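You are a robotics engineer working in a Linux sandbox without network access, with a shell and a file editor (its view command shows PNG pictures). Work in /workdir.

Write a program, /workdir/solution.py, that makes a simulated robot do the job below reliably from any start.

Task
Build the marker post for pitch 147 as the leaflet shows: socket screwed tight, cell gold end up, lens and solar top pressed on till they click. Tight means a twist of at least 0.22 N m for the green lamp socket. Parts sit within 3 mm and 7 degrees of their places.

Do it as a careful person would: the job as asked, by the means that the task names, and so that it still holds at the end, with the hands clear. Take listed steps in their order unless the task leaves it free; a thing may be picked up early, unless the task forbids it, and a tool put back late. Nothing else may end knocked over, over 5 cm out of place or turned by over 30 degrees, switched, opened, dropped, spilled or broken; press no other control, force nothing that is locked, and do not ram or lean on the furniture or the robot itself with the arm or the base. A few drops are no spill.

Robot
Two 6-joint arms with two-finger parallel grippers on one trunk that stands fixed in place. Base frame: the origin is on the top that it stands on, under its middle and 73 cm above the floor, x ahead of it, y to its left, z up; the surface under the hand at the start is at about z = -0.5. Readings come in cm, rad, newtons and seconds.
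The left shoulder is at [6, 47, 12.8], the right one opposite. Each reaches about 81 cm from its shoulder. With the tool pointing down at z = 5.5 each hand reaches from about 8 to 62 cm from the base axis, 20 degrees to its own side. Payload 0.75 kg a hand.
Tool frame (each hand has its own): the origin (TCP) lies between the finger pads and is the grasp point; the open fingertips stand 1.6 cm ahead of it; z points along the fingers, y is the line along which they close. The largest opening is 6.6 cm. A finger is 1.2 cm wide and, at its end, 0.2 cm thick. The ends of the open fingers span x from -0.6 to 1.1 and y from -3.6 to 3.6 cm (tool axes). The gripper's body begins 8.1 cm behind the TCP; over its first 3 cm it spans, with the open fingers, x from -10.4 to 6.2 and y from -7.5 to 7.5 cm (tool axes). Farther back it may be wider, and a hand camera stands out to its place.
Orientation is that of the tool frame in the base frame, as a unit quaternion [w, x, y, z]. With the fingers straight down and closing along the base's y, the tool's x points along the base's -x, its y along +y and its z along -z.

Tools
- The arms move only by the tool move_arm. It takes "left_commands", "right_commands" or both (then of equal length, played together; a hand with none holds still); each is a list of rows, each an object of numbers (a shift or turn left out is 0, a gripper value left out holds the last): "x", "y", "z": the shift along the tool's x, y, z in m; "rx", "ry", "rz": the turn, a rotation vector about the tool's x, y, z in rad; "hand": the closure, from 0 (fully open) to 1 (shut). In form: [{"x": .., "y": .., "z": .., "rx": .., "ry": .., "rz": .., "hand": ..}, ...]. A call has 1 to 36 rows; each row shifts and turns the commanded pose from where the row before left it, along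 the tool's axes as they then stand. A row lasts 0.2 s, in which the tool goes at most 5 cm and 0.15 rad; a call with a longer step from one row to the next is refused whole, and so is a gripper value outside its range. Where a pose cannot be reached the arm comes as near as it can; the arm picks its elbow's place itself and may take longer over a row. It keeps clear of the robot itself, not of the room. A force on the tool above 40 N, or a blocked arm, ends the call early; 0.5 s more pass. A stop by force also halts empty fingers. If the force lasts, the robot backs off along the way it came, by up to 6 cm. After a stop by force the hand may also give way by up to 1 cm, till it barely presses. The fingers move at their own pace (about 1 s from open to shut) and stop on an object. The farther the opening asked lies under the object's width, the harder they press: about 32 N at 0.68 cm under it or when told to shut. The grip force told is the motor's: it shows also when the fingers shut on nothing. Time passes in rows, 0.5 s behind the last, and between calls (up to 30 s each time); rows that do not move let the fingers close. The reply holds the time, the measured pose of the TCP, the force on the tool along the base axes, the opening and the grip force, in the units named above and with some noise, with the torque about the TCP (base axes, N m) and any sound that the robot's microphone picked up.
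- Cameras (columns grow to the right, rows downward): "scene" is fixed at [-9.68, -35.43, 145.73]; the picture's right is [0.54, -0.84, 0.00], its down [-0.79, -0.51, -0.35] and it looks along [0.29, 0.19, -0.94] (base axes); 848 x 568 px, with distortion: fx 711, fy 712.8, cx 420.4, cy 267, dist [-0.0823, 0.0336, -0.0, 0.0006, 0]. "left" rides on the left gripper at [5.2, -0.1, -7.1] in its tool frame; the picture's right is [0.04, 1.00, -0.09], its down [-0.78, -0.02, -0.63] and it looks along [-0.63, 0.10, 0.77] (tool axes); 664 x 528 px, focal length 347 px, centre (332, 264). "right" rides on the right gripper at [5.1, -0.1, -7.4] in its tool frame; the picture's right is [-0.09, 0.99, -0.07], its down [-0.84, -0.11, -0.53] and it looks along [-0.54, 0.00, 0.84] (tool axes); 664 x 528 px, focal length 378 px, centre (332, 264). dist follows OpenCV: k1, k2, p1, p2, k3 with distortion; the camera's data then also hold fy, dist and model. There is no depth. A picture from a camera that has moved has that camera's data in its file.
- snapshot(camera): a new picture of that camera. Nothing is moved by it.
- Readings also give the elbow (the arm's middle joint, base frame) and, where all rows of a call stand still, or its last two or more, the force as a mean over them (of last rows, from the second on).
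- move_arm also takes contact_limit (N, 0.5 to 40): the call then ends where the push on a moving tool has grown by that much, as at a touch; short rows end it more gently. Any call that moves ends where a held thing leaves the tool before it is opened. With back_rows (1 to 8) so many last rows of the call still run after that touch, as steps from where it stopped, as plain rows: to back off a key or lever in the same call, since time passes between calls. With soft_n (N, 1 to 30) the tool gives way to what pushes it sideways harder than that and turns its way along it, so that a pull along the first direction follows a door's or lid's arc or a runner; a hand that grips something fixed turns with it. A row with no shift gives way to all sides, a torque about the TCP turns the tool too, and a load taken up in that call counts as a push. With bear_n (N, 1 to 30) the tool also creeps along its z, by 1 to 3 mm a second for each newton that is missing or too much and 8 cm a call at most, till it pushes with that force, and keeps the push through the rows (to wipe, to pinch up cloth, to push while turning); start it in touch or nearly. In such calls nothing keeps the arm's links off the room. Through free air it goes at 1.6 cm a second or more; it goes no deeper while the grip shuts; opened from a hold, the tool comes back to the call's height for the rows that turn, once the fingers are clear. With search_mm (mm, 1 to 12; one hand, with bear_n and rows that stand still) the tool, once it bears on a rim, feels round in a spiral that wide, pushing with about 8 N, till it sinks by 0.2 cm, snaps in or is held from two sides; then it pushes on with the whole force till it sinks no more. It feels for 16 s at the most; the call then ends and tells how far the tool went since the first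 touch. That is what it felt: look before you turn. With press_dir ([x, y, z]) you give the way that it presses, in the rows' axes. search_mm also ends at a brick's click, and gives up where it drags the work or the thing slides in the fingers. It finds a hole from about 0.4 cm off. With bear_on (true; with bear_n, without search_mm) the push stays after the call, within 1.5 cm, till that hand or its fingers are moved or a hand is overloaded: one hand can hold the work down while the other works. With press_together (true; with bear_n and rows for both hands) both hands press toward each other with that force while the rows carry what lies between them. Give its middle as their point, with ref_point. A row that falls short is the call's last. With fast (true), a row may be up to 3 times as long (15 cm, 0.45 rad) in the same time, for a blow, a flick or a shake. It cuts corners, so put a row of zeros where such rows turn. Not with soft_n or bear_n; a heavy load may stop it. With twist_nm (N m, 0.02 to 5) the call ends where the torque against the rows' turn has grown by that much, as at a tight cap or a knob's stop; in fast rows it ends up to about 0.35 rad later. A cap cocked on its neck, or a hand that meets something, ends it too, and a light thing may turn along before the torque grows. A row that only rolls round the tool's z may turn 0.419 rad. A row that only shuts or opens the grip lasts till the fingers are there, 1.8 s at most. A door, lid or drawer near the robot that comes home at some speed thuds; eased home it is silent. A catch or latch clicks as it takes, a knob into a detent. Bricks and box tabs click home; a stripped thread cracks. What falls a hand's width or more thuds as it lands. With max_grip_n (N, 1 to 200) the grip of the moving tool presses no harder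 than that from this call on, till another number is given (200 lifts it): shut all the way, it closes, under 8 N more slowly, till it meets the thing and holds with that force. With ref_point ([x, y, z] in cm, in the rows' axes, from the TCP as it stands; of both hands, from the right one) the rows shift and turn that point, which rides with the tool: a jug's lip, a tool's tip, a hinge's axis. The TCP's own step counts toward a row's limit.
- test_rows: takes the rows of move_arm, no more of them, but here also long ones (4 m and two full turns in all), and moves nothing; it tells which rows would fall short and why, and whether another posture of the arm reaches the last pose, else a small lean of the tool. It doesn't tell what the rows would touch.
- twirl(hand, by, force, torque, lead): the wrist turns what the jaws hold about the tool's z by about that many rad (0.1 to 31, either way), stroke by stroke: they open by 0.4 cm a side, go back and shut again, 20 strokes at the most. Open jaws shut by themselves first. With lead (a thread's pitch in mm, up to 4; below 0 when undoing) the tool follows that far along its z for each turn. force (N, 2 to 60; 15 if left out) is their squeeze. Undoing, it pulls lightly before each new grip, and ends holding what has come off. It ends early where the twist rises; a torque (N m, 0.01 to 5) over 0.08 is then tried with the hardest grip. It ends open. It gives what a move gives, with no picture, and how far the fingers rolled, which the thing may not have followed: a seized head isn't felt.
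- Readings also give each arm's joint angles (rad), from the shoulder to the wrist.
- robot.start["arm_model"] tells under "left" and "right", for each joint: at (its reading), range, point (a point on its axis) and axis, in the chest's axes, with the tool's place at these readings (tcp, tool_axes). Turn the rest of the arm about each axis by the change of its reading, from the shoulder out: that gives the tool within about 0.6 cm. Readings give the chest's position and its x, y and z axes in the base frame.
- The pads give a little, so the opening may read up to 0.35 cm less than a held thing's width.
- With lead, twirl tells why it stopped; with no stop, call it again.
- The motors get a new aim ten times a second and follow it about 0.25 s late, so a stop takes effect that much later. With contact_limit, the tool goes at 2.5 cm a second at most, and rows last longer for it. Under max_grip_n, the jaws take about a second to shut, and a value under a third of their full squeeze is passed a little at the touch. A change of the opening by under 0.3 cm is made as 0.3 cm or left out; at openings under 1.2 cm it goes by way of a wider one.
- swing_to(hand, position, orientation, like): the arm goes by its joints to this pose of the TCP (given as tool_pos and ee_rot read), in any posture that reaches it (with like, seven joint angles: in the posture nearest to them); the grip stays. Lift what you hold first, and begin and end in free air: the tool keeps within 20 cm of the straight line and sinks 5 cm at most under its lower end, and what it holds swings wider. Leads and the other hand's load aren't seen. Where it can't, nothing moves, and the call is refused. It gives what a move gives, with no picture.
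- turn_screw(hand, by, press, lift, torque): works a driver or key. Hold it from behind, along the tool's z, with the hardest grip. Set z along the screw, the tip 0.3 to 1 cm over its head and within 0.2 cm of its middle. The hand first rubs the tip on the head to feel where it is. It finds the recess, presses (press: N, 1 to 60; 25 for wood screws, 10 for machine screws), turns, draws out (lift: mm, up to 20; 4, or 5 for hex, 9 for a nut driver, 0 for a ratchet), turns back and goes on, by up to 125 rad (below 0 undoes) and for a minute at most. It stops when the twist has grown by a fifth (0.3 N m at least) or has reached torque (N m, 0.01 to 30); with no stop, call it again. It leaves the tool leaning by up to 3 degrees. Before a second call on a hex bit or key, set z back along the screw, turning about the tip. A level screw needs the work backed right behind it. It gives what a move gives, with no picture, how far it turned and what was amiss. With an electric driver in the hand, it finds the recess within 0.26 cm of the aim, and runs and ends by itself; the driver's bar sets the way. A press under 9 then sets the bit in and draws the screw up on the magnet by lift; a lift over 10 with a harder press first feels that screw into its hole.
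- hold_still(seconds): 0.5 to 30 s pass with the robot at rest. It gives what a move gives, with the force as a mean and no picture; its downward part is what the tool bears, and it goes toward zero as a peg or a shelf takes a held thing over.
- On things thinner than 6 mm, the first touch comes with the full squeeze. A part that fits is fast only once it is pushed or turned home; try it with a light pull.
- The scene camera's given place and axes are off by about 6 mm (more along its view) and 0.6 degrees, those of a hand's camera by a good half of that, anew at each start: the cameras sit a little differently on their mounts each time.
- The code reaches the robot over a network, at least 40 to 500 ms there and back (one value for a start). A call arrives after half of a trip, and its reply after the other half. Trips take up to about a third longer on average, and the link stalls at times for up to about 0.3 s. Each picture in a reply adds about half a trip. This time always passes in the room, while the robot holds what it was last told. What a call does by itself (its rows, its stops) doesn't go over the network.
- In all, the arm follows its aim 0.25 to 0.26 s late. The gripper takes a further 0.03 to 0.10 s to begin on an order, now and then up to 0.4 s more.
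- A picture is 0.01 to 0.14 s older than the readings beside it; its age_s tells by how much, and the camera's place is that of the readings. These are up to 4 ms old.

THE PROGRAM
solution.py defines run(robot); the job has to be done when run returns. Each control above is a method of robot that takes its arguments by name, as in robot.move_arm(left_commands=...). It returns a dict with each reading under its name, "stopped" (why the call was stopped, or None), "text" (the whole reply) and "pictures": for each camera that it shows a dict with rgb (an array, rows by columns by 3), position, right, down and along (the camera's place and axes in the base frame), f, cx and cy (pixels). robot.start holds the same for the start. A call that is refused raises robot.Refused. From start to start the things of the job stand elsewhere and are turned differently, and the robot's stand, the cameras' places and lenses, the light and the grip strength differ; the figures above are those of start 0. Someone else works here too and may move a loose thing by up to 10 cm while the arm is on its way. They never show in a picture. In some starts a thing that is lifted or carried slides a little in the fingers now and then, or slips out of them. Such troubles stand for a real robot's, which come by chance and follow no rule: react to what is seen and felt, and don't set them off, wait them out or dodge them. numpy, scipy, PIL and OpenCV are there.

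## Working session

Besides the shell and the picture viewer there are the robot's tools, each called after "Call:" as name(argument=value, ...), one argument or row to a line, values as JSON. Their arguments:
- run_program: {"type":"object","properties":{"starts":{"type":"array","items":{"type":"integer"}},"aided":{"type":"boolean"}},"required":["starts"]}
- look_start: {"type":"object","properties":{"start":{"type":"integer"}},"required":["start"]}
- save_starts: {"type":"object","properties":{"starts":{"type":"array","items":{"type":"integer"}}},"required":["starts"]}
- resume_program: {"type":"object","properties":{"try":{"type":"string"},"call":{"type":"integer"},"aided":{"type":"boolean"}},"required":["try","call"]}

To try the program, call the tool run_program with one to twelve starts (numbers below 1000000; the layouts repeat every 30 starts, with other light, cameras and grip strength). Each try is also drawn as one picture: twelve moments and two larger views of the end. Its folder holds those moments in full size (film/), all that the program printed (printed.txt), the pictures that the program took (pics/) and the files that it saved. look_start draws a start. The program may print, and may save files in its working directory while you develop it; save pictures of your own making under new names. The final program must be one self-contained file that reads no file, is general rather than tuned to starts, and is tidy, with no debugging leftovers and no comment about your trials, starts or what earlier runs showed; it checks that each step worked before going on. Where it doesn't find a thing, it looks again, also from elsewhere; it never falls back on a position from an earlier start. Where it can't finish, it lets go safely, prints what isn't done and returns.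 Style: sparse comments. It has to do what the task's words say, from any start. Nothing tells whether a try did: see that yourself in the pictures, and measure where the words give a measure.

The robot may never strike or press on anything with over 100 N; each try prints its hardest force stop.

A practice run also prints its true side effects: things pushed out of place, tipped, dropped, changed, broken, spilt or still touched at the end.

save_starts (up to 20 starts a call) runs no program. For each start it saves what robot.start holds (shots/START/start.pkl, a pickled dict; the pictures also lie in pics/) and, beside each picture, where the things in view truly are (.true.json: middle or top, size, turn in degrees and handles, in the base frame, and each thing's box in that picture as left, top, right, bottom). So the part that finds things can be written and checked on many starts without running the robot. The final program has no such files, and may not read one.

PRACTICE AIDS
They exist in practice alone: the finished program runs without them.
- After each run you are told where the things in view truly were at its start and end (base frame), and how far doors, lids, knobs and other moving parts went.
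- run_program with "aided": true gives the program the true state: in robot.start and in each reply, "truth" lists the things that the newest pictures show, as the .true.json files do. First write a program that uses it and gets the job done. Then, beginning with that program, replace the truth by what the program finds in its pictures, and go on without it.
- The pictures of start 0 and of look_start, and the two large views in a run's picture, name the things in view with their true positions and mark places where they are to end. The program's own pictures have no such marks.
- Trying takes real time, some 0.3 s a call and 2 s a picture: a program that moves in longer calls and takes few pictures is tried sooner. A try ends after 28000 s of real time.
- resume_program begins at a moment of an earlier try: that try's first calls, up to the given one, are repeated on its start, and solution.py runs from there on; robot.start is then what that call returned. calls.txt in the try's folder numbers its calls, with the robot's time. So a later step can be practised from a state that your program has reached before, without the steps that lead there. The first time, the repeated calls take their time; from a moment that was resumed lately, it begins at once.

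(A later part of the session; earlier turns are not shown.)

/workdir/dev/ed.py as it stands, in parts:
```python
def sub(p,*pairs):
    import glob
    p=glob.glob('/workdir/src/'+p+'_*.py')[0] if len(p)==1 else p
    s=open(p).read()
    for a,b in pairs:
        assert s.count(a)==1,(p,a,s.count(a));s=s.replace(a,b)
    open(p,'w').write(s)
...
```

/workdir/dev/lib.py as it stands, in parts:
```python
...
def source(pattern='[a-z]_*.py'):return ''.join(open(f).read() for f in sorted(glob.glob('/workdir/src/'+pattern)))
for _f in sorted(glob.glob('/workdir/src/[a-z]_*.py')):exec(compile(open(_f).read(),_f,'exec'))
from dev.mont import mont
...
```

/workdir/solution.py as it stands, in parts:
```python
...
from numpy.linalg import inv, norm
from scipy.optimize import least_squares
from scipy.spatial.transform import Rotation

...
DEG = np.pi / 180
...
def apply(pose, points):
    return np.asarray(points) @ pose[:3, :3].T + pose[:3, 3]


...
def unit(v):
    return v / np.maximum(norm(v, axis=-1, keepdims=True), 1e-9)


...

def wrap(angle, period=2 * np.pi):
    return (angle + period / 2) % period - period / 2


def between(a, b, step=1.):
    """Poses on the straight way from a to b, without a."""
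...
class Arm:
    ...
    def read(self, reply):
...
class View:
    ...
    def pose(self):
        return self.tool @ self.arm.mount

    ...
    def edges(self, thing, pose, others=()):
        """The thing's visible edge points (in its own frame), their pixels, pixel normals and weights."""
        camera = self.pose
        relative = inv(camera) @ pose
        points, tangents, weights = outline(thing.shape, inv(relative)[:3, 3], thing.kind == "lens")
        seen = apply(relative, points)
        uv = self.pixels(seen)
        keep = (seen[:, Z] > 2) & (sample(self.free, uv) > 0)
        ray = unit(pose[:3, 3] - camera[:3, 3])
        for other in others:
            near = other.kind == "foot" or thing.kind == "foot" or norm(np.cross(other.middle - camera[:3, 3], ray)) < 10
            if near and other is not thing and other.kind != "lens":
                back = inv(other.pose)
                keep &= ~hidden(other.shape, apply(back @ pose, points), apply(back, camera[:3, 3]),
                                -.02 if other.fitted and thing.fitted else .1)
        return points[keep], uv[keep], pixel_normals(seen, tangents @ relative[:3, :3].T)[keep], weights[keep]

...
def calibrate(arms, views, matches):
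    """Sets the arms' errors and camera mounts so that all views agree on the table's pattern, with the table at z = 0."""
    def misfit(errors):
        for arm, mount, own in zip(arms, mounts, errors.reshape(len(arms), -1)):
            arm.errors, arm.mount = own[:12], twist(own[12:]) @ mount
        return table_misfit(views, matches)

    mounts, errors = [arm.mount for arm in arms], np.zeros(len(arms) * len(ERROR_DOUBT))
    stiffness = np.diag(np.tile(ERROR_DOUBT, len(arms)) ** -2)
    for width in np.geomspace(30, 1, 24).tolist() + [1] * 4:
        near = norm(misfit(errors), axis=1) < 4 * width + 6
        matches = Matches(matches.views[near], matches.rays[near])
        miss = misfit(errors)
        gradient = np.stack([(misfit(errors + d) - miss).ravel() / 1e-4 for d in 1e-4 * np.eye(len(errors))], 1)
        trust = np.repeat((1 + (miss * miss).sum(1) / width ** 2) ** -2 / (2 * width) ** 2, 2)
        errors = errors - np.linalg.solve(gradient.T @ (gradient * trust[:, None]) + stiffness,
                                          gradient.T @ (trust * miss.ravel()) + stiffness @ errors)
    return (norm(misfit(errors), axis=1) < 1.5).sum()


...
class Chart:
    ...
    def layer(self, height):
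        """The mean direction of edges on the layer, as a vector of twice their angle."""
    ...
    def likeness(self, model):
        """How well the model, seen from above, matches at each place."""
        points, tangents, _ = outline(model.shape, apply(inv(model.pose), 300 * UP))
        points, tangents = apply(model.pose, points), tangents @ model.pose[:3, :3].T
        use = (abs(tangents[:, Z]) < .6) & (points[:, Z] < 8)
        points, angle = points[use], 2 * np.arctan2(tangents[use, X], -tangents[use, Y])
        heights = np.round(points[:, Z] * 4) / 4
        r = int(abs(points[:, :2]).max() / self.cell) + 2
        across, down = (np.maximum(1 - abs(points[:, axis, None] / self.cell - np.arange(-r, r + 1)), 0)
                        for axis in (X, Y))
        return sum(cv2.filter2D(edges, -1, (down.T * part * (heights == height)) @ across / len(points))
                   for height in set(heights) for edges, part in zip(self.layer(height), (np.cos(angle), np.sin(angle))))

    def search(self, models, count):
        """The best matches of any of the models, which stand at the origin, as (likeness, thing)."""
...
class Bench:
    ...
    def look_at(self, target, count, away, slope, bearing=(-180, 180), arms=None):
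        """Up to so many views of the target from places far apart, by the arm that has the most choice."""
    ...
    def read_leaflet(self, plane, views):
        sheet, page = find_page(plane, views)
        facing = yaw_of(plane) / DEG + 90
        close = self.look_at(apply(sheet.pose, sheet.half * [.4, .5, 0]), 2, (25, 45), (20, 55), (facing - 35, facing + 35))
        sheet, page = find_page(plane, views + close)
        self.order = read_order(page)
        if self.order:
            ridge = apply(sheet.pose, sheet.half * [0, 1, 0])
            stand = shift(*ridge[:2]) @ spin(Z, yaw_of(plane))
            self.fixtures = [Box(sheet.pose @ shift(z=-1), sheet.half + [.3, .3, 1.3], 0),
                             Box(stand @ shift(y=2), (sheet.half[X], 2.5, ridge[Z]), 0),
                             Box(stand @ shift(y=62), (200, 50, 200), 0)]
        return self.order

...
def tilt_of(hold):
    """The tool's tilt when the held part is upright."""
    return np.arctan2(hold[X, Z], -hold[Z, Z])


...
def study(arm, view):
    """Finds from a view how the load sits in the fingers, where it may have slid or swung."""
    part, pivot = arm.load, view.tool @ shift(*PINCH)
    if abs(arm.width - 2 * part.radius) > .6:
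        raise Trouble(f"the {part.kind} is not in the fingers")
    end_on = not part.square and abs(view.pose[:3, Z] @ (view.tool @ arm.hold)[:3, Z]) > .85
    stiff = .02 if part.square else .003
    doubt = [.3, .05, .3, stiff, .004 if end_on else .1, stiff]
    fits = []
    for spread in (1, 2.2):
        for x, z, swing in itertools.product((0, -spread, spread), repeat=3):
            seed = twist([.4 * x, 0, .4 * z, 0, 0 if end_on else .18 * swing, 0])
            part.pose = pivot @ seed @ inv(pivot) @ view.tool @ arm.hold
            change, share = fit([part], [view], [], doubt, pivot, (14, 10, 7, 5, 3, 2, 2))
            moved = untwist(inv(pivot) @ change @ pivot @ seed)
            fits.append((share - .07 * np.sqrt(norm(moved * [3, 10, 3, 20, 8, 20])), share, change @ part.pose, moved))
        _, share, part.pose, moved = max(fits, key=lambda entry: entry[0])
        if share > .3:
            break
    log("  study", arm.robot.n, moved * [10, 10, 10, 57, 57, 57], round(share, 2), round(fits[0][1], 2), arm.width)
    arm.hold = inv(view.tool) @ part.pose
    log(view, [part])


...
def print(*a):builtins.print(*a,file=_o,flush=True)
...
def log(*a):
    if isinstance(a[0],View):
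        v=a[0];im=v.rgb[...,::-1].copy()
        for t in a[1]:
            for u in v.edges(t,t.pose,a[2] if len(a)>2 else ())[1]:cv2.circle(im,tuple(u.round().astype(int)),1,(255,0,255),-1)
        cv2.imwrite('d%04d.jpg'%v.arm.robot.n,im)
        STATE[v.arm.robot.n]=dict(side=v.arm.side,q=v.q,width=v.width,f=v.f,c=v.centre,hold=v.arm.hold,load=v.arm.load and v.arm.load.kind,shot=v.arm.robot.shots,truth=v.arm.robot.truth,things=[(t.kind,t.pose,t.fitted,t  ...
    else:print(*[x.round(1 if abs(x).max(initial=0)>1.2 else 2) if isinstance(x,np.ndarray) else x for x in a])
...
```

```bash
cd /workdir && cat src/i_job.py; cat dev/spy.py
```

```text
# ---------------------------------------------------------------- building the post

TIGHT = .22
FEELERS = (0, 0), (0, 0), (-.1, 0), (.1, 0), (0, .08), (0, -.08), (-.2, 0), (.2, 0)


def fit_post(bench, views, height):
    return fit(bench.post, views, bench.things, [.2, .2, .03, .001, .001, .03], bench.foot.pose @ shift(z=height))


def refit_post(bench, views, height):
    change, share = fit_post(bench, views, height)
    log("  post", bench.arms[0].robot.n, (apply(change @ bench.foot.pose, UP * height) - apply(bench.foot.pose, UP * height)) * 10, round(yaw_of(change) / DEG, 1), round(share, 2))
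    if share < .2:
        log(views[-1], bench.post, bench.things) if views else 0
        bench.post_moved = True
        raise Trouble("the post is not where it was")
    move(bench.post, change)
    log(views[-1], bench.post + [views[0].arm.load] * bool(views[0].arm.load), bench.things)


class Placing:
    """Guides an arm's load onto the post."""

    def __init__(self, bench, arm, turn):
        self.bench, self.arm, self.part, self.turn = bench, arm, arm.load, turn
        self.seat, self.entry, self.clear = levels(bench, arm.load)
        guide = max(bench.post, key=lambda thing: bench.top_of([thing]))
        self.axis, self.lead = apply(inv(bench.foot.pose), guide.middle)[:2], np.zeros(2)

    def place(self, height):
        return self.bench.foot.pose @ shift(*self.axis, height) @ spin(Z, self.turn)

    def tool(self, height):
        return self.place(height) @ inv(self.arm.hold)

    def miss(self, height):
        return untwist(inv(self.place(height)) @ self.arm.tool @ self.arm.hold)

    def look(self):
        view = self.arm.look()
        study(self.arm, view)
        refit_post(self.bench, [view], self.entry)

    def align(self, height, slack):
        for _ in range(15):
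            miss = self.miss(height)
            if abs(miss[:2]).max() < slack and abs(miss[Z]) < .1 + 2 * slack and norm(miss[3:]) < .012:
                break
            self.arm.line(self.tool(height), learn=.2)
        self.lead = np.zeros(2)

    def lower(self, height, step=.3):
        """Moves toward the height, leading sideways by what earlier steps were off. Tells how far above it stayed."""
        self.arm.line(self.place(height) @ shift(*self.lead) @ inv(self.arm.hold), step, learn=0)
        miss = self.miss(height)
        log("   lower", self.arm.robot.n, round(height - self.entry, 1), miss * [10, 10, 10, 57, 57, 57], self.arm.force)
        self.lead = np.clip(self.lead - .7 * miss[:2] - .04 * (miss[Z] > .3) * np.tanh(miss[:2] / .02), -.5, .5)
        return miss[Z]

    def approach(self):
        arm = self.arm
        travel(self.bench, arm, arm.solve(self.tool(self.clear + 3.3)))
        if self.part.square:
            arm.line(nudged(self.tool(self.clear + 2.3), 4.2))
            self.look()
            arm.line(self.tool(self.clear + 2.3))
        else:
            arm.line(self.tool(self.clear + 1.5))
            self.look()
        self.align(self.clear + .6, .15)

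    def thread(self):
        depth = min(.6, self.entry - self.seat + .1)
        axis, ahead = self.axis, forward(inv(self.bench.foot.pose) @ self.arm.tool)
        for along, across in FEELERS:
            self.axis = axis + (along * ahead + across * np.cross(UP, ahead))[:2]
            self.arm.line(self.tool(self.entry + .55), .5)
            self.look()
            self.align(self.entry + .3, .04 if self.part.square else .06)
            for _ in range(7):
                if self.lower(self.entry - depth, .2) < .25:
                    break
            study(self.arm, self.arm.look())
            miss = self.miss(self.entry)
            log("   thread", miss * [10, 10, 10, 57, 57, 57])
            if miss[Z] < -.55 * depth:
                self.axis = axis
                return
        raise Trouble(f"the {self.part.kind} does not go on")

    def slide(self):
        step = 2.5 if self.part.square else .6
        for height in np.linspace(self.entry - .6, self.seat, int((self.entry - self.seat) / step) + 2)[1:]:
            for _ in range(4):
                if self.lower(height, .5) < (.2 if height == self.seat else .5):
                    break
            if self.miss(height)[Z] > 1.8:
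                raise Trouble(f"the {self.part.kind} sticks on the way down")


def place(bench, arm, turn):
    job = Placing(bench, arm, turn)
    part = job.part
    job.approach()
    job.thread()
    job.slide()
    release(arm)
    arm.grip(OPEN)
    part.pose, part.fitted = bench.foot.pose @ shift(z=job.seat), True
    view = arm.look()
    change, share = fit([part], [view], bench.things, [.1, .1, .3, .01, .01, .02])
    log("  seated", arm.robot.n, (apply(change, part.middle) - part.middle) * 10, round(lean_of(change) / DEG, 1), round(share, 2))
    log(view, bench.post, bench.things)
    if not arm.snapped and (share < .28 or norm(apply(change, part.middle) - part.middle) > .3):
        bench.forget(part)
    arm.line(nudged(arm.tool, -6, 3))


def stroke_for(bench, socket):
    """The arm, tilt and headings of the longest clockwise stroke on the socket."""
    circle, options = np.arange(360, -360, -3) * DEG, []
    for arm, tilt in itertools.product(bench.arms, (-35 * DEG, -42 * DEG, -48 * DEG)):
        tools = np.array([grasp_pose(socket, heading, tilt) for heading in circle])
        ways = np.stack([np.roll(tools, 1, 0), tools, nudged(tools, up=.5)], 1)
        free = Space(bench, arm, [socket]).ease(ways, arm.hand_balls(OPEN, False)) > .25
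        options += [(arm, tilt, circle[list(run)])
                    for good, run in itertools.groupby(range(len(circle)), free.__getitem__) if good]
    if not options:
        raise Trouble("no hand can turn the socket")
    return max(options, key=lambda option: len(option[2]))


def socket_gap(bench, socket, view):
    """How far the socket still stands above the cover."""
    cover, shares = bench.top_of([thing for thing in bench.post[1:] if thing.square]), {}
    for gap in np.arange(0, 1, .12):
        socket.pose = bench.foot.pose @ shift(z=cover + gap)
        change, share = fit_post(bench, [view], cover)
        shares[gap] = share - .2 * norm(apply(change, socket.middle) - socket.middle)
    gap = max(shares, key=shares.get)
    socket.pose = bench.foot.pose @ shift(z=cover + gap)
    refit_post(bench, [view], cover)
    log("  gap", round(gap, 2), np.array(list(shares.values())))
    return gap


def tighten(bench, socket):
    """Turns the socket stroke by stroke till the twist is well over what the turning hand reads when it is empty."""
    arm, tilt, stroke = stroke_for(bench, socket)
    middle, last = len(stroke) // 2, len(stroke) - 1
    log(" stroke", arm.side, tilt / DEG, len(stroke) * 3)

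    def tool(i):
        return grasp_pose(socket, stroke[i], tilt)

    def swing(start, end):
        arm.trace([tool(i) for i in np.linspace(start, end, abs(end - start) + 1, dtype=int)])

    bench.take_turn(arm)
    travel(bench, arm, arm.solve(nudged(tool(middle), -5, 3)))
    socket_gap(bench, socket, arm.look())
    arm.line(tool(middle))
    swing(middle, 0)
    marks, idle = np.linspace(0, last, 11, dtype=int), []
    for start, end in zip(marks, marks[1:]):
        swing(start, end)
        idle.append(arm.torque[Z])
    log("  idle", np.array(idle))
    idle = np.maximum(np.polyval(np.polyfit(marks[1:], idle, 1), np.arange(len(stroke))), 0)
    i, tight = last, False
    for _ in range(800 // len(stroke)):
        swing(i, 0)
        socket_gap(bench, socket, arm.look())
        arm.settle(tool(0), (.1, .1, .2))
        arm.grip(2 * socket.radius + .4)
        arm.grip(0)
        i, twists = 0, [0]
        while i < last and not tight:
            i = min(i + (1 if twists[-1] > .1 else 3), last)
            arm.line(nudged(tool(i), up=-.15), learn=0)
            twists.append(arm.torque[Z] - idle[i])
            tight = min(twists[-2:]) > 1.7 * TIGHT or min(twists[-8:]) > 1.2 * TIGHT
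        log("  twists", arm.robot.n, arm.width, np.array(twists))
        arm.grip(OPEN)
        if tight:
            break
    swing(i, middle)
    gap = socket_gap(bench, socket, arm.look())
    arm.line(nudged(tool(middle), -5, 3))
    if not tight or min(gap, socket_gap(bench, socket, arm.look())) > .3:
        raise Trouble("the socket is not screwed home")


def press(bench, part):
    """Presses on the lens's rim or the top's middle with the fingertips till it snaps.

    The fingers stand side by side as seen from the shoulder, since the arm is most exact in that direction."""
    width = part.radius + part.shape[0].hole - .18 if part.kind == "lens" else 1.5
    options = []
    for arm, tilt in itertools.product(bench.arms, np.arange(-60, 1, 10) * DEG):
        tools = (shift(*apply(part.pose, UP * part.height)) @ attitude(np.arange(0, 360, 15) * DEG, tilt)
                 @ shift(-.75, 0, -1.6))
        ease = Space(bench, arm, [part]).ease(np.stack([nudged(tools, up=up) for up in (-3, 0, 3.5)], 1),
                                              arm.hand_balls(width, False))
        ease -= .4 * abs((tools[:, :2, Y] * unit(tools[:, :2, 3] - arm.shoulder[:2, 3])).sum(1))
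        options.append((ease.max() + tilt, arm, tools[ease.argmax()]))
    _, arm, tool = max(options, key=lambda option: option[0])
    log(" press", arm.side, _, lean_of(tool) / DEG)
    bench.take_turn(arm)
    travel(bench, arm, arm.solve(nudged(tool, up=3.5)))
    refit_post(bench, [arm.look()], bench.top_of([part]))
    tool[:3, 3] += apply(part.pose, UP * part.height) - apply(tool, [.75, 0, 1.6])
    arm.grip(width)
    arm.settle(nudged(tool, up=.6), (.06, .06, .2))
    lead, idle = np.zeros(2), arm.force
    for push in np.arange(0, 70, 2.):
        q = arm.solve(shift(*lead) @ tool)
        arm.send([q + SAG * gravity(q, push)])
        miss = apply(arm.tool, PINCH) - apply(tool, PINCH)
        log("   push", arm.robot.n, push, miss * 10, arm.force, arm.width)
        lead = np.clip(lead - .6 * miss[:2], -.8, .8)
        if arm.snapped or miss[Z] < -.6 or norm(arm.force - idle) > 38:
            break
    arm.line(nudged(tool, up=3.5))
    arm.grip(OPEN)
    if not arm.snapped:
        bench.forget(part)
        raise Trouble(f"the {part.kind} did not click")
    view = arm.look()
    refit_post(bench, [view], bench.top_of([part]))
    change, share = fit([part], [view], bench.things, [.05, .05, .002, 1e-4, 1e-4, 1e-4], reaches=(7, 5, 3, 2))
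    log("  clicked", change[:3, 3] * 10, round(share, 2))
    if share > .25 and norm(change[:3, 3]) < .25:
        move([part], change)


def recover(bench):
    """Frees the hands: a load is set down, empty fingers back away."""
    for arm in bench.arms:
        part = arm.load
        arm.rest()
        if part and abs(arm.width - 2 * part.radius) > .6:
            part.pose, arm.load = arm.tool @ arm.hold, None
            bench.forget(part)
        if arm.load:
            there = apply(inv(bench.foot.pose) @ arm.tool, arm.hold[:3, 3])
            rise = (bench.top_of(bench.post) + 3 if norm(there[:2]) < 6 else 7) - there[Z]
            with suppress(Trouble):
                arm.line(nudged(arm.tool, up=max(rise, 0)), .5)
            set_down(bench, arm)
        elif Space(bench, arm).clearance(arm.q, arm.hand_balls(OPEN)) < 2.5:
            with suppress(Trouble):
                arm.grip(min(arm.width + 1.5, OPEN))
                arm.line(nudged(arm.tool, -1, 4))
        arm.grip(OPEN)


def seek_on_post(bench, kind):
    """Adds a part of that kind if it is seen in its seat, or caught higher up on the post."""
    probe = Thing(kind, EYE, bench.foot.scale)
    seat, entry, clear = levels(bench, probe)
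    views = bench.look_at(apply(bench.foot.pose, UP * (seat + clear) / 2), 4, (20, 36), (15, 55))
    refit_post(bench, views, seat)
    found = []
    for height in np.arange(seat, clear + .5, .5):
        for yaw in range(0, 90, 15) if probe.square and height > entry - .5 else [0]:
            part = Thing(kind, bench.foot.pose @ shift(z=height) @ spin(Z, yaw * DEG), probe.scale)
            part.fitted = True
            change, share = fit([part], views, bench.things, [.2, .2, .3, .1, .1, .1], reaches=(8, 5, 3, 2, 2))
            move([part], change)
            rise = (inv(bench.foot.pose) @ part.pose)[Z, 3] - seat
            if rise > -.4:
                found.append((share * (np.sqrt(colour_match(part, views, 1)) if part.square else 1), rise, part))
    share, rise, part = max(found, key=lambda entry: entry[0], default=(0, 0, None))
    log("  on post", kind, round(share, 2), round(rise, 2), part and round(lean_of(part.pose) / DEG, 1))
    log(views[-1], [part] * bool(part), bench.things)
    if share > (.22 if kind == "lens" else .3):
        part.fitted = rise < .35 and lean_of(part.pose) < 6 * DEG
        if part.fitted:
            part.pose = bench.foot.pose @ shift(z=seat)
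        bench.things.append(part)


def fetch(bench, kind):
    """A loose part of that kind; one that is lost is first sought where it was last and then everywhere."""
    done, last = bench.post, bench.last_seen
    for attempt in range(6):
        known = [part for part in bench.things if part.kind == kind]
        if len(known) == KINDS.count(kind):
            return [part for part in known if part not in done][-1]
        if attempt == 0 and last is not None and norm((last - bench.foot.middle)[:2]) < 6 or attempt == 3:
            seek_on_post(bench, kind)
        elif attempt == 1 and last is not None:
            bench.seek(kind, bench.look_at((*last[:2], 0), 6, (26, 44), (45, 85)), shift(*last[:2]), (24, 24))
        elif attempt in (2, 4):
            bench.seek(kind, bench.sweep((28, 48)), *WORK_AREA)
    raise Missing(f"the {kind} was not found")


def bring(bench, part):
    """One handling of a part: onto the post if it can be, else to a better place."""
    ease, arm, tool = onward_grasp(bench, part, part)
    log(part.kind, bench.arms[0].robot.n, part.middle, part.tipped, "onward", round(ease, 2), arm and arm.side)
    if ease < max(.1 - .06 * part.relays, -.1):
        ease, arm, tool = max(grasps(bench, part, (-25, -10, -40, 5, 20, 32, 42), part), key=lambda option: option[0])
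    log(" grasp", round(ease, 2), arm.side, round(tilt_of(inv(tool) @ part.pose) / DEG))
    if ease < -1:
        raise Missing(f"the {part.kind} is out of reach")
    pick(bench, arm, part, tool)
    ease, turn = best_turn(bench, arm, part, arm.hold)
    if ease > -.1 and not quarter_turns(arm.hold) and (part.square or tilt_of(arm.hold) < -15 * DEG):
        place(bench, arm, turn)
    else:
        set_down(bench, arm)


def add(bench, kind):
    part = None
    for arm in bench.arms:
        arm.snapped = False
    for _ in range(14):
        try:
            recover(bench)
            if bench.post_moved:
                bench.find_post_again()
            if part not in bench.post:
                part = fetch(bench, kind)
            if not part.fitted:
                bring(bench, part)
            if part.fitted:
                if kind == "socket":
                    tighten(bench, part)
                elif kind in ("lens", "top") and not any(arm.snapped for arm in bench.arms):
                    press(bench, part)
                return
        except Missing:
            raise
        except Trouble as trouble:
            print(f"Trying again: {trouble}.")
    raise Trouble(f"the {kind} could not be fitted")


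def run(robot):
    bench = Bench(robot)
    steps = list(KINDS)
    try:
        bench.survey()
        steps = ["plinth", "band", *bench.order, "band", "tent", "cover", "socket", "cell", "ring", "lens", "top"]
        while steps:
            add(bench, steps[0])
            del steps[0]
        print("The marker post is built.")
    except (Trouble, robot.Refused) as trouble:
        print(f"Not done: {', '.join(steps)} ({trouble}).")
    for _ in range(3):
        with suppress(Trouble, robot.Refused):
            recover(bench)
            break
    for arm in bench.arms:
        with suppress(Trouble, robot.Refused):
            park(bench, arm)
import pickle,time,builtins
_o=open('out.txt','w')
def print(*a):builtins.print(*a,file=_o,flush=True)
np.set_printoptions(precision=2,suppress=True,linewidth=220)
NAME={'black post plinth':'plinth','yellow reflector band':'band','green number block':'green','blue number block':'blue','red number block':'red','white tent block':'tent','grey cover plate':'cover','purple lamp cell':'cell','white light ring':'ring','green lamp socket':'socket','clear lamp lens':'lens','black solar top':'top','marker post foot':'foot'}
class Spy:
    def __init__(s,r):s.r=r;s.start=r.start;s.Refused=r.Refused;s.n=0;s.shots=0;s.log=[('start',{},{a:b for a,b in r.start.items() if a!='pictures'})];s.truth=r.start.get('truth')
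    def __getattr__(s,k):
        def f(**a):
            s.n+=1;r=getattr(s.r,k)(**a)
            s.log.append((k,a,{x:y for x,y in r.items() if x!='pictures'}))
            if k=='snapshot':s.truth=r.get('truth');s.shots+=1
            for l in r['text'].split('\n'):
                if k not in('snapshot',) and not l.startswith(('t:','left_','right_','chest','left joints','right joints')):print('   >>',s.n,k,l[:300])
            return r
        return f
def log(*a):
    if isinstance(a[0],View):
        v=a[0];im=v.rgb[...,::-1].copy()
        for t in a[1]:
            for u in v.edges(t,t.pose,a[2] if len(a)>2 else ())[1]:cv2.circle(im,tuple(u.round().astype(int)),1,(255,0,255),-1)
        cv2.imwrite('d%04d.jpg'%v.arm.robot.n,im)
        STATE[v.arm.robot.n]=dict(side=v.arm.side,q=v.q,width=v.width,f=v.f,c=v.centre,hold=v.arm.hold,load=v.arm.load and v.arm.load.kind,shot=v.arm.robot.shots,truth=v.arm.robot.truth,things=[(t.kind,t.pose,t.fitted,t in a[1]) for t in BENCH[0].things])
    else:print(*[x.round(1 if abs(x).max(initial=0)>1.2 else 2) if isinstance(x,np.ndarray) else x for x in a])
STATE={};BENCH=[];_run=run;_B=Bench
class Bench(_B):
    def __init__(s,r):super().__init__(r);BENCH.append(s)
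def run(robot):
    robot=Spy(robot);t0=time.time()
    try:_run(robot)
    finally:
        b=BENCH[0];print('END calls',robot.n,'shots',robot.shots,'cpu',round(time.process_time()),'wall',round(time.time()-t0))
        pickle.dump(robot.log,open('log.pkl','wb'));pickle.dump(dict(state=STATE,start=robot.start,arms=[(a.errors,a.mount) for a in b.arms],scale=b.foot and b.foot.scale,fix=[tuple(f) for f in b.fixtures],places=b.places),open('state.pkl','wb'))
```

```bash
cd /workdir && cat dev/ed.py && cp -r src /tmp/src_before_final && python3 - <<'EOF'
from dev.ed import *
sub('a',("from scipy.optimize import least_squares\n",""))
sub('c',("""        ray = unit(pose[:3, 3] - camera[:3, 3])
        for other in others:
            near = other.kind == "foot" or thing.kind == "foot" or norm(np.cross(other.middle - camera[:3, 3], ray)) < 10
""","""        ray = unit(pose[:3, 3] - camera[:3, 3])
        for other in others:
            near = "foot" in (other.kind, thing.kind) or norm(np.cross(other.middle - camera[:3, 3], ray)) < 10
"""))
sub('e',('"""Sets the arms\' errors and camera mounts so that all views agree on the table\'s pattern, with the table at z = 0."""',
 '"""Sets the arms\' errors and camera mounts so that all views agree on the pattern of the table, which is z = 0."""'))
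sub('g',("""        close = self.look_at(apply(sheet.pose, sheet.half * [.4, .5, 0]), 2, (25, 45), (20, 55), (facing - 35, facing + 35))
""","""        panels = apply(sheet.pose, sheet.half * [.4, .5, 0])
        close = self.look_at(panels, 2, (25, 45), (20, 55), (facing - 35, facing + 35))
"""))
sub('i',("    if share < .2:\n        log(views[-1]","    if share < .16:\n        log(views[-1]"),
("(part.square or tilt_of(arm.hold) < -15 * DEG):","part.square == (tilt_of(arm.hold) > -15 * DEG):"),
("    i, tight = last, False\n","    i, twists, tight = last, [0], False\n"),
("        i, twists = 0, [0]\n","        i, twists = 0, [0, twists[-1]]\n"))
EOF
cat > mkfinal <<'EOF'
#!/usr/bin/env python3
import glob,ast,re
text=''.join(open(f).read() for f in sorted(glob.glob('/workdir/src/[a-z]_*.py')))
lines=[l for l in text.split('\n') if not l.strip().startswith('log(') and not l.endswith('# log')]
text='\n'.join(lines)
for a,b in (("share, change @ part.pose, moved))","share, change @ part.pose))"),("_, share, part.pose, moved = max","_, share, part.pose = max")):
    assert text.count(a)==1,a
    text=text.replace(a,b)
tree=ast.parse(text)
for i,l in enumerate(text.split('\n'),1):
    if len(l)>120 or l!=l.rstrip():print('line',i,len(l))
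loads={n.id for n in ast.walk(tree) if isinstance(n,ast.Name) and isinstance(n.ctx,ast.Load)}|{n.attr for n in ast.walk(tree) if isinstance(n,ast.Attribute) and isinstance(n.ctx,ast.Load)}
for n in ast.walk(tree):
    if isinstance(n,(ast.FunctionDef,ast.ClassDef)) and n.name not in loads and n.name not in('run','__init__'):print('unused def',n.name)
    if isinstance(n,ast.alias) and (n.asname or n.name) not in loads:print('unused import',n.name)
    if isinstance(n,ast.Attribute) and isinstance(n.ctx,ast.Store) and n.attr not in loads:print('unused attr',n.attr)
    if isinstance(n,ast.Name) and isinstance(n.ctx,ast.Store) and n.id not in loads and n.id!='_':print('unused name',n.id)
    if isinstance(n,ast.FunctionDef):
        ld={m.id for m in ast.walk(n) if isinstance(m,ast.Name) and isinstance(m.ctx,ast.Load)}
        st={m.id for m in ast.walk(n) if isinstance(m,ast.Name) and isinstance(m.ctx,ast.Store)}|{a.arg for a in n.args.args}
        for v in st-ld-{'_'}:print('unused local',n.name,v)
import builtins
defined={n.id for n in ast.walk(tree) if isinstance(n,ast.Name) and isinstance(n.ctx,ast.Store)}|{n.name for n in ast.walk(tree) if isinstance(n,(ast.FunctionDef,ast.ClassDef,ast.ExceptHandler))}|{n.arg for n in ast.walk(tree) if isinstance(n,ast.arg)}|{n.asname or n.name for n in ast.walk(tree) if isinstance(n,ast.alias)}|set(dir(builtins))
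for n in ast.walk(tree):
    if isinstance(n,ast.Name) and n.id not in defined:print('undefined',n.id,n.lineno)
open('/workdir/solution.py','w').write(text)
print(len(text.split('\n')),'lines')
EOF
chmod +x mkfinal && ./mkfinal && grep -n "log\b\|truth\|print" solution.py; grep -n -B3 -A2 "^# ----" solution.py | head -80; python3 -c "import solution"
```

```text
def sub(p,*pairs):
    import glob
    p=glob.glob('/workdir/src/'+p+'_*.py')[0] if len(p)==1 else p
    s=open(p).read()
    for a,b in pairs:
        assert s.count(a)==1,(p,a,s.count(a));s=s.replace(a,b)
    open(p,'w').write(s)
def put(name,text):
    """replace a top-level def/class"""
    import glob,re
    for p in glob.glob('/workdir/src/*.py'):
        s=open(p).read();m=re.search(r'^(def|class) '+name+r'\b.*?(?=\n\n\n|\Z)',s,re.S|re.M)
        if m:open(p,'w').write(s[:m.start()]+text.strip('\n')+(s[m.end():] or '\n'));return
    raise KeyError(name)
line 840 121
unused def wrap
1715 lines
580:    rgb = np.exp(sum(np.log(view.rgb + np.float32(8)) for view in views) / len(views))
821:                image = cv2.GaussianBlur(cv2.LUT(rgb, np.log(np.arange(30, 286, dtype=np.float32))), (3, 3), .6)
925:               key=lambda way: np.log(colours_at(way, points, normals, views) + 10).mean(0) @ tint)
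1020:    off = np.log(colour + 30) - np.log(np.add((FLANK_COLOURS if tipped else COLOURS)[part.kind], 30))
1692:            print(f"Trying again: {trouble}.")
1705:        print("The marker post is built.")
1707:        print(f"Not done: {', '.join(steps)} ({trouble}).")
24-    """A part cannot be had, so trying again will not help."""
25-
26-
27:# ---------------------------------------------------------------- geometry
28-
29-def frame(axes, origin):
--
101-    return nearest.reshape(points.shape[:-1])
102-
103-
104:# ---------------------------------------------------------------- the parts
105-
106-Solid = namedtuple("Solid", "square r z0 z1 hole bevel")
--
164-                    s.r * (not s.square)) for s in solids]
165-
166-
167:# ---------------------------------------------------------------- the arms
168-
169-LOW = np.array([-3.054, -1.815, .035, -3.054, .1, -3.054])
--
340-        return View(self, self.robot.snapshot(camera=self.side)["pictures"][self.side])
341-
342-
343:# ---------------------------------------------------------------- edges in pictures
344-
345-FINGER_EDGES = np.array([[(1.643, 1.996, -2.5), (.83, .16, 1.59)], [(.83, 0, 1.59), (-.156, 0, 1.6)],
--
597-        view.mask_fingers()
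598-
599-
600:# ---------------------------------------------------------------- moving clear of things
601-
602-PARK = np.array([0, -.75, 1.75, 0, 1.85])
--
722-        travel(bench, arm, np.r_[PARK, arm.q[5]])
723-
724-
725:# ---------------------------------------------------------------- calibration
726-
727-ERROR_DOUBT = np.r_[.7, .7, 1.2, [.012] * 3, .01, .02, .02, [.04] * 3, [.02] * 3, [.004] * 3]
--
781-    return (norm(misfit(errors), axis=1) < 1.5).sum()
782-
783-
784:# ---------------------------------------------------------------- finding things
785-
786-class Chart:
--
984-    return order if len(set(order)) == 3 else None
985-
986-
987:# ---------------------------------------------------------------- knowing where everything is
988-
989-KINDS = ["plinth", "band", "band", "green", "blue", "red", "tent", "cover", "socket", "cell", "ring", "lens", "top"]
--
1159-        thing.pose = change @ thing.pose
1160-
1161-
1162:# ---------------------------------------------------------------- picking up and setting down
1163-
1164-GRIP_HEIGHTS = {"socket": 1.3, "cell": 3.4, "ring": .9, "lens": 3.4, "top": 1.2}
--
1368-    arm.grip(OPEN)
1369-
1370-
1371:# ---------------------------------------------------------------- building the post
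1372-
1373-TIGHT = .22
```

```bash
cd /workdir && ls runs | tail -3; ls runs/024* | head; d=$(ls -d runs/024*/* | head -1); echo $d; df -h /workdir | tail -1; free -m
```

```text
024_start116
024_start118
024_start119
runs/024_start108:
calls.txt
d0147.jpg
d0150.jpg
d0160.jpg
d0163.jpg
d0180.jpg
d0183.jpg
d0195.jpg
d0200.jpg
runs/024_start108/calls.txt
/dev/vda        252G  8.1G   74G  10% /
               total        used        free      shared  buff/cache   available
Mem:            3984         431        3257          13         554        3553
Swap:              0           0           0
```

```bash
cd /workdir && python3 - <<'EOF'
from dev.ed import *
sub('a',('''def wrap(angle, period=2 * np.pi):
    return (angle + period / 2) % period - period / 2


''',''))
sub('f',("""                   for height in set(heights) for edges, part in zip(self.layer(height), (np.cos(angle), np.sin(angle))))
""","""                   for height in set(heights)
                   for edges, part in zip(self.layer(height), (np.cos(angle), np.sin(angle))))
"""))
EOF
./mkfinal; cp solution.py /tmp/final_v1.py; md5sum solution.py; head -5 runs/024_start108/calls.txt; python3 -c "
print([s%30 for s in (1200,2313,3426,4539,5652,6765,7878,8991,10104,11217)])"
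```

```text
1712 lines
6d402af58e6c2b8f5d844559d3f8dc9a  solution.py
1 2.8 s move_arm
2 5.8 s move_arm
3 13.4 s move_arm
4 21.6 s move_arm
5 26.5 s move_arm
[0, 3, 6, 9, 12, 15, 18, 21, 24, 27]
```

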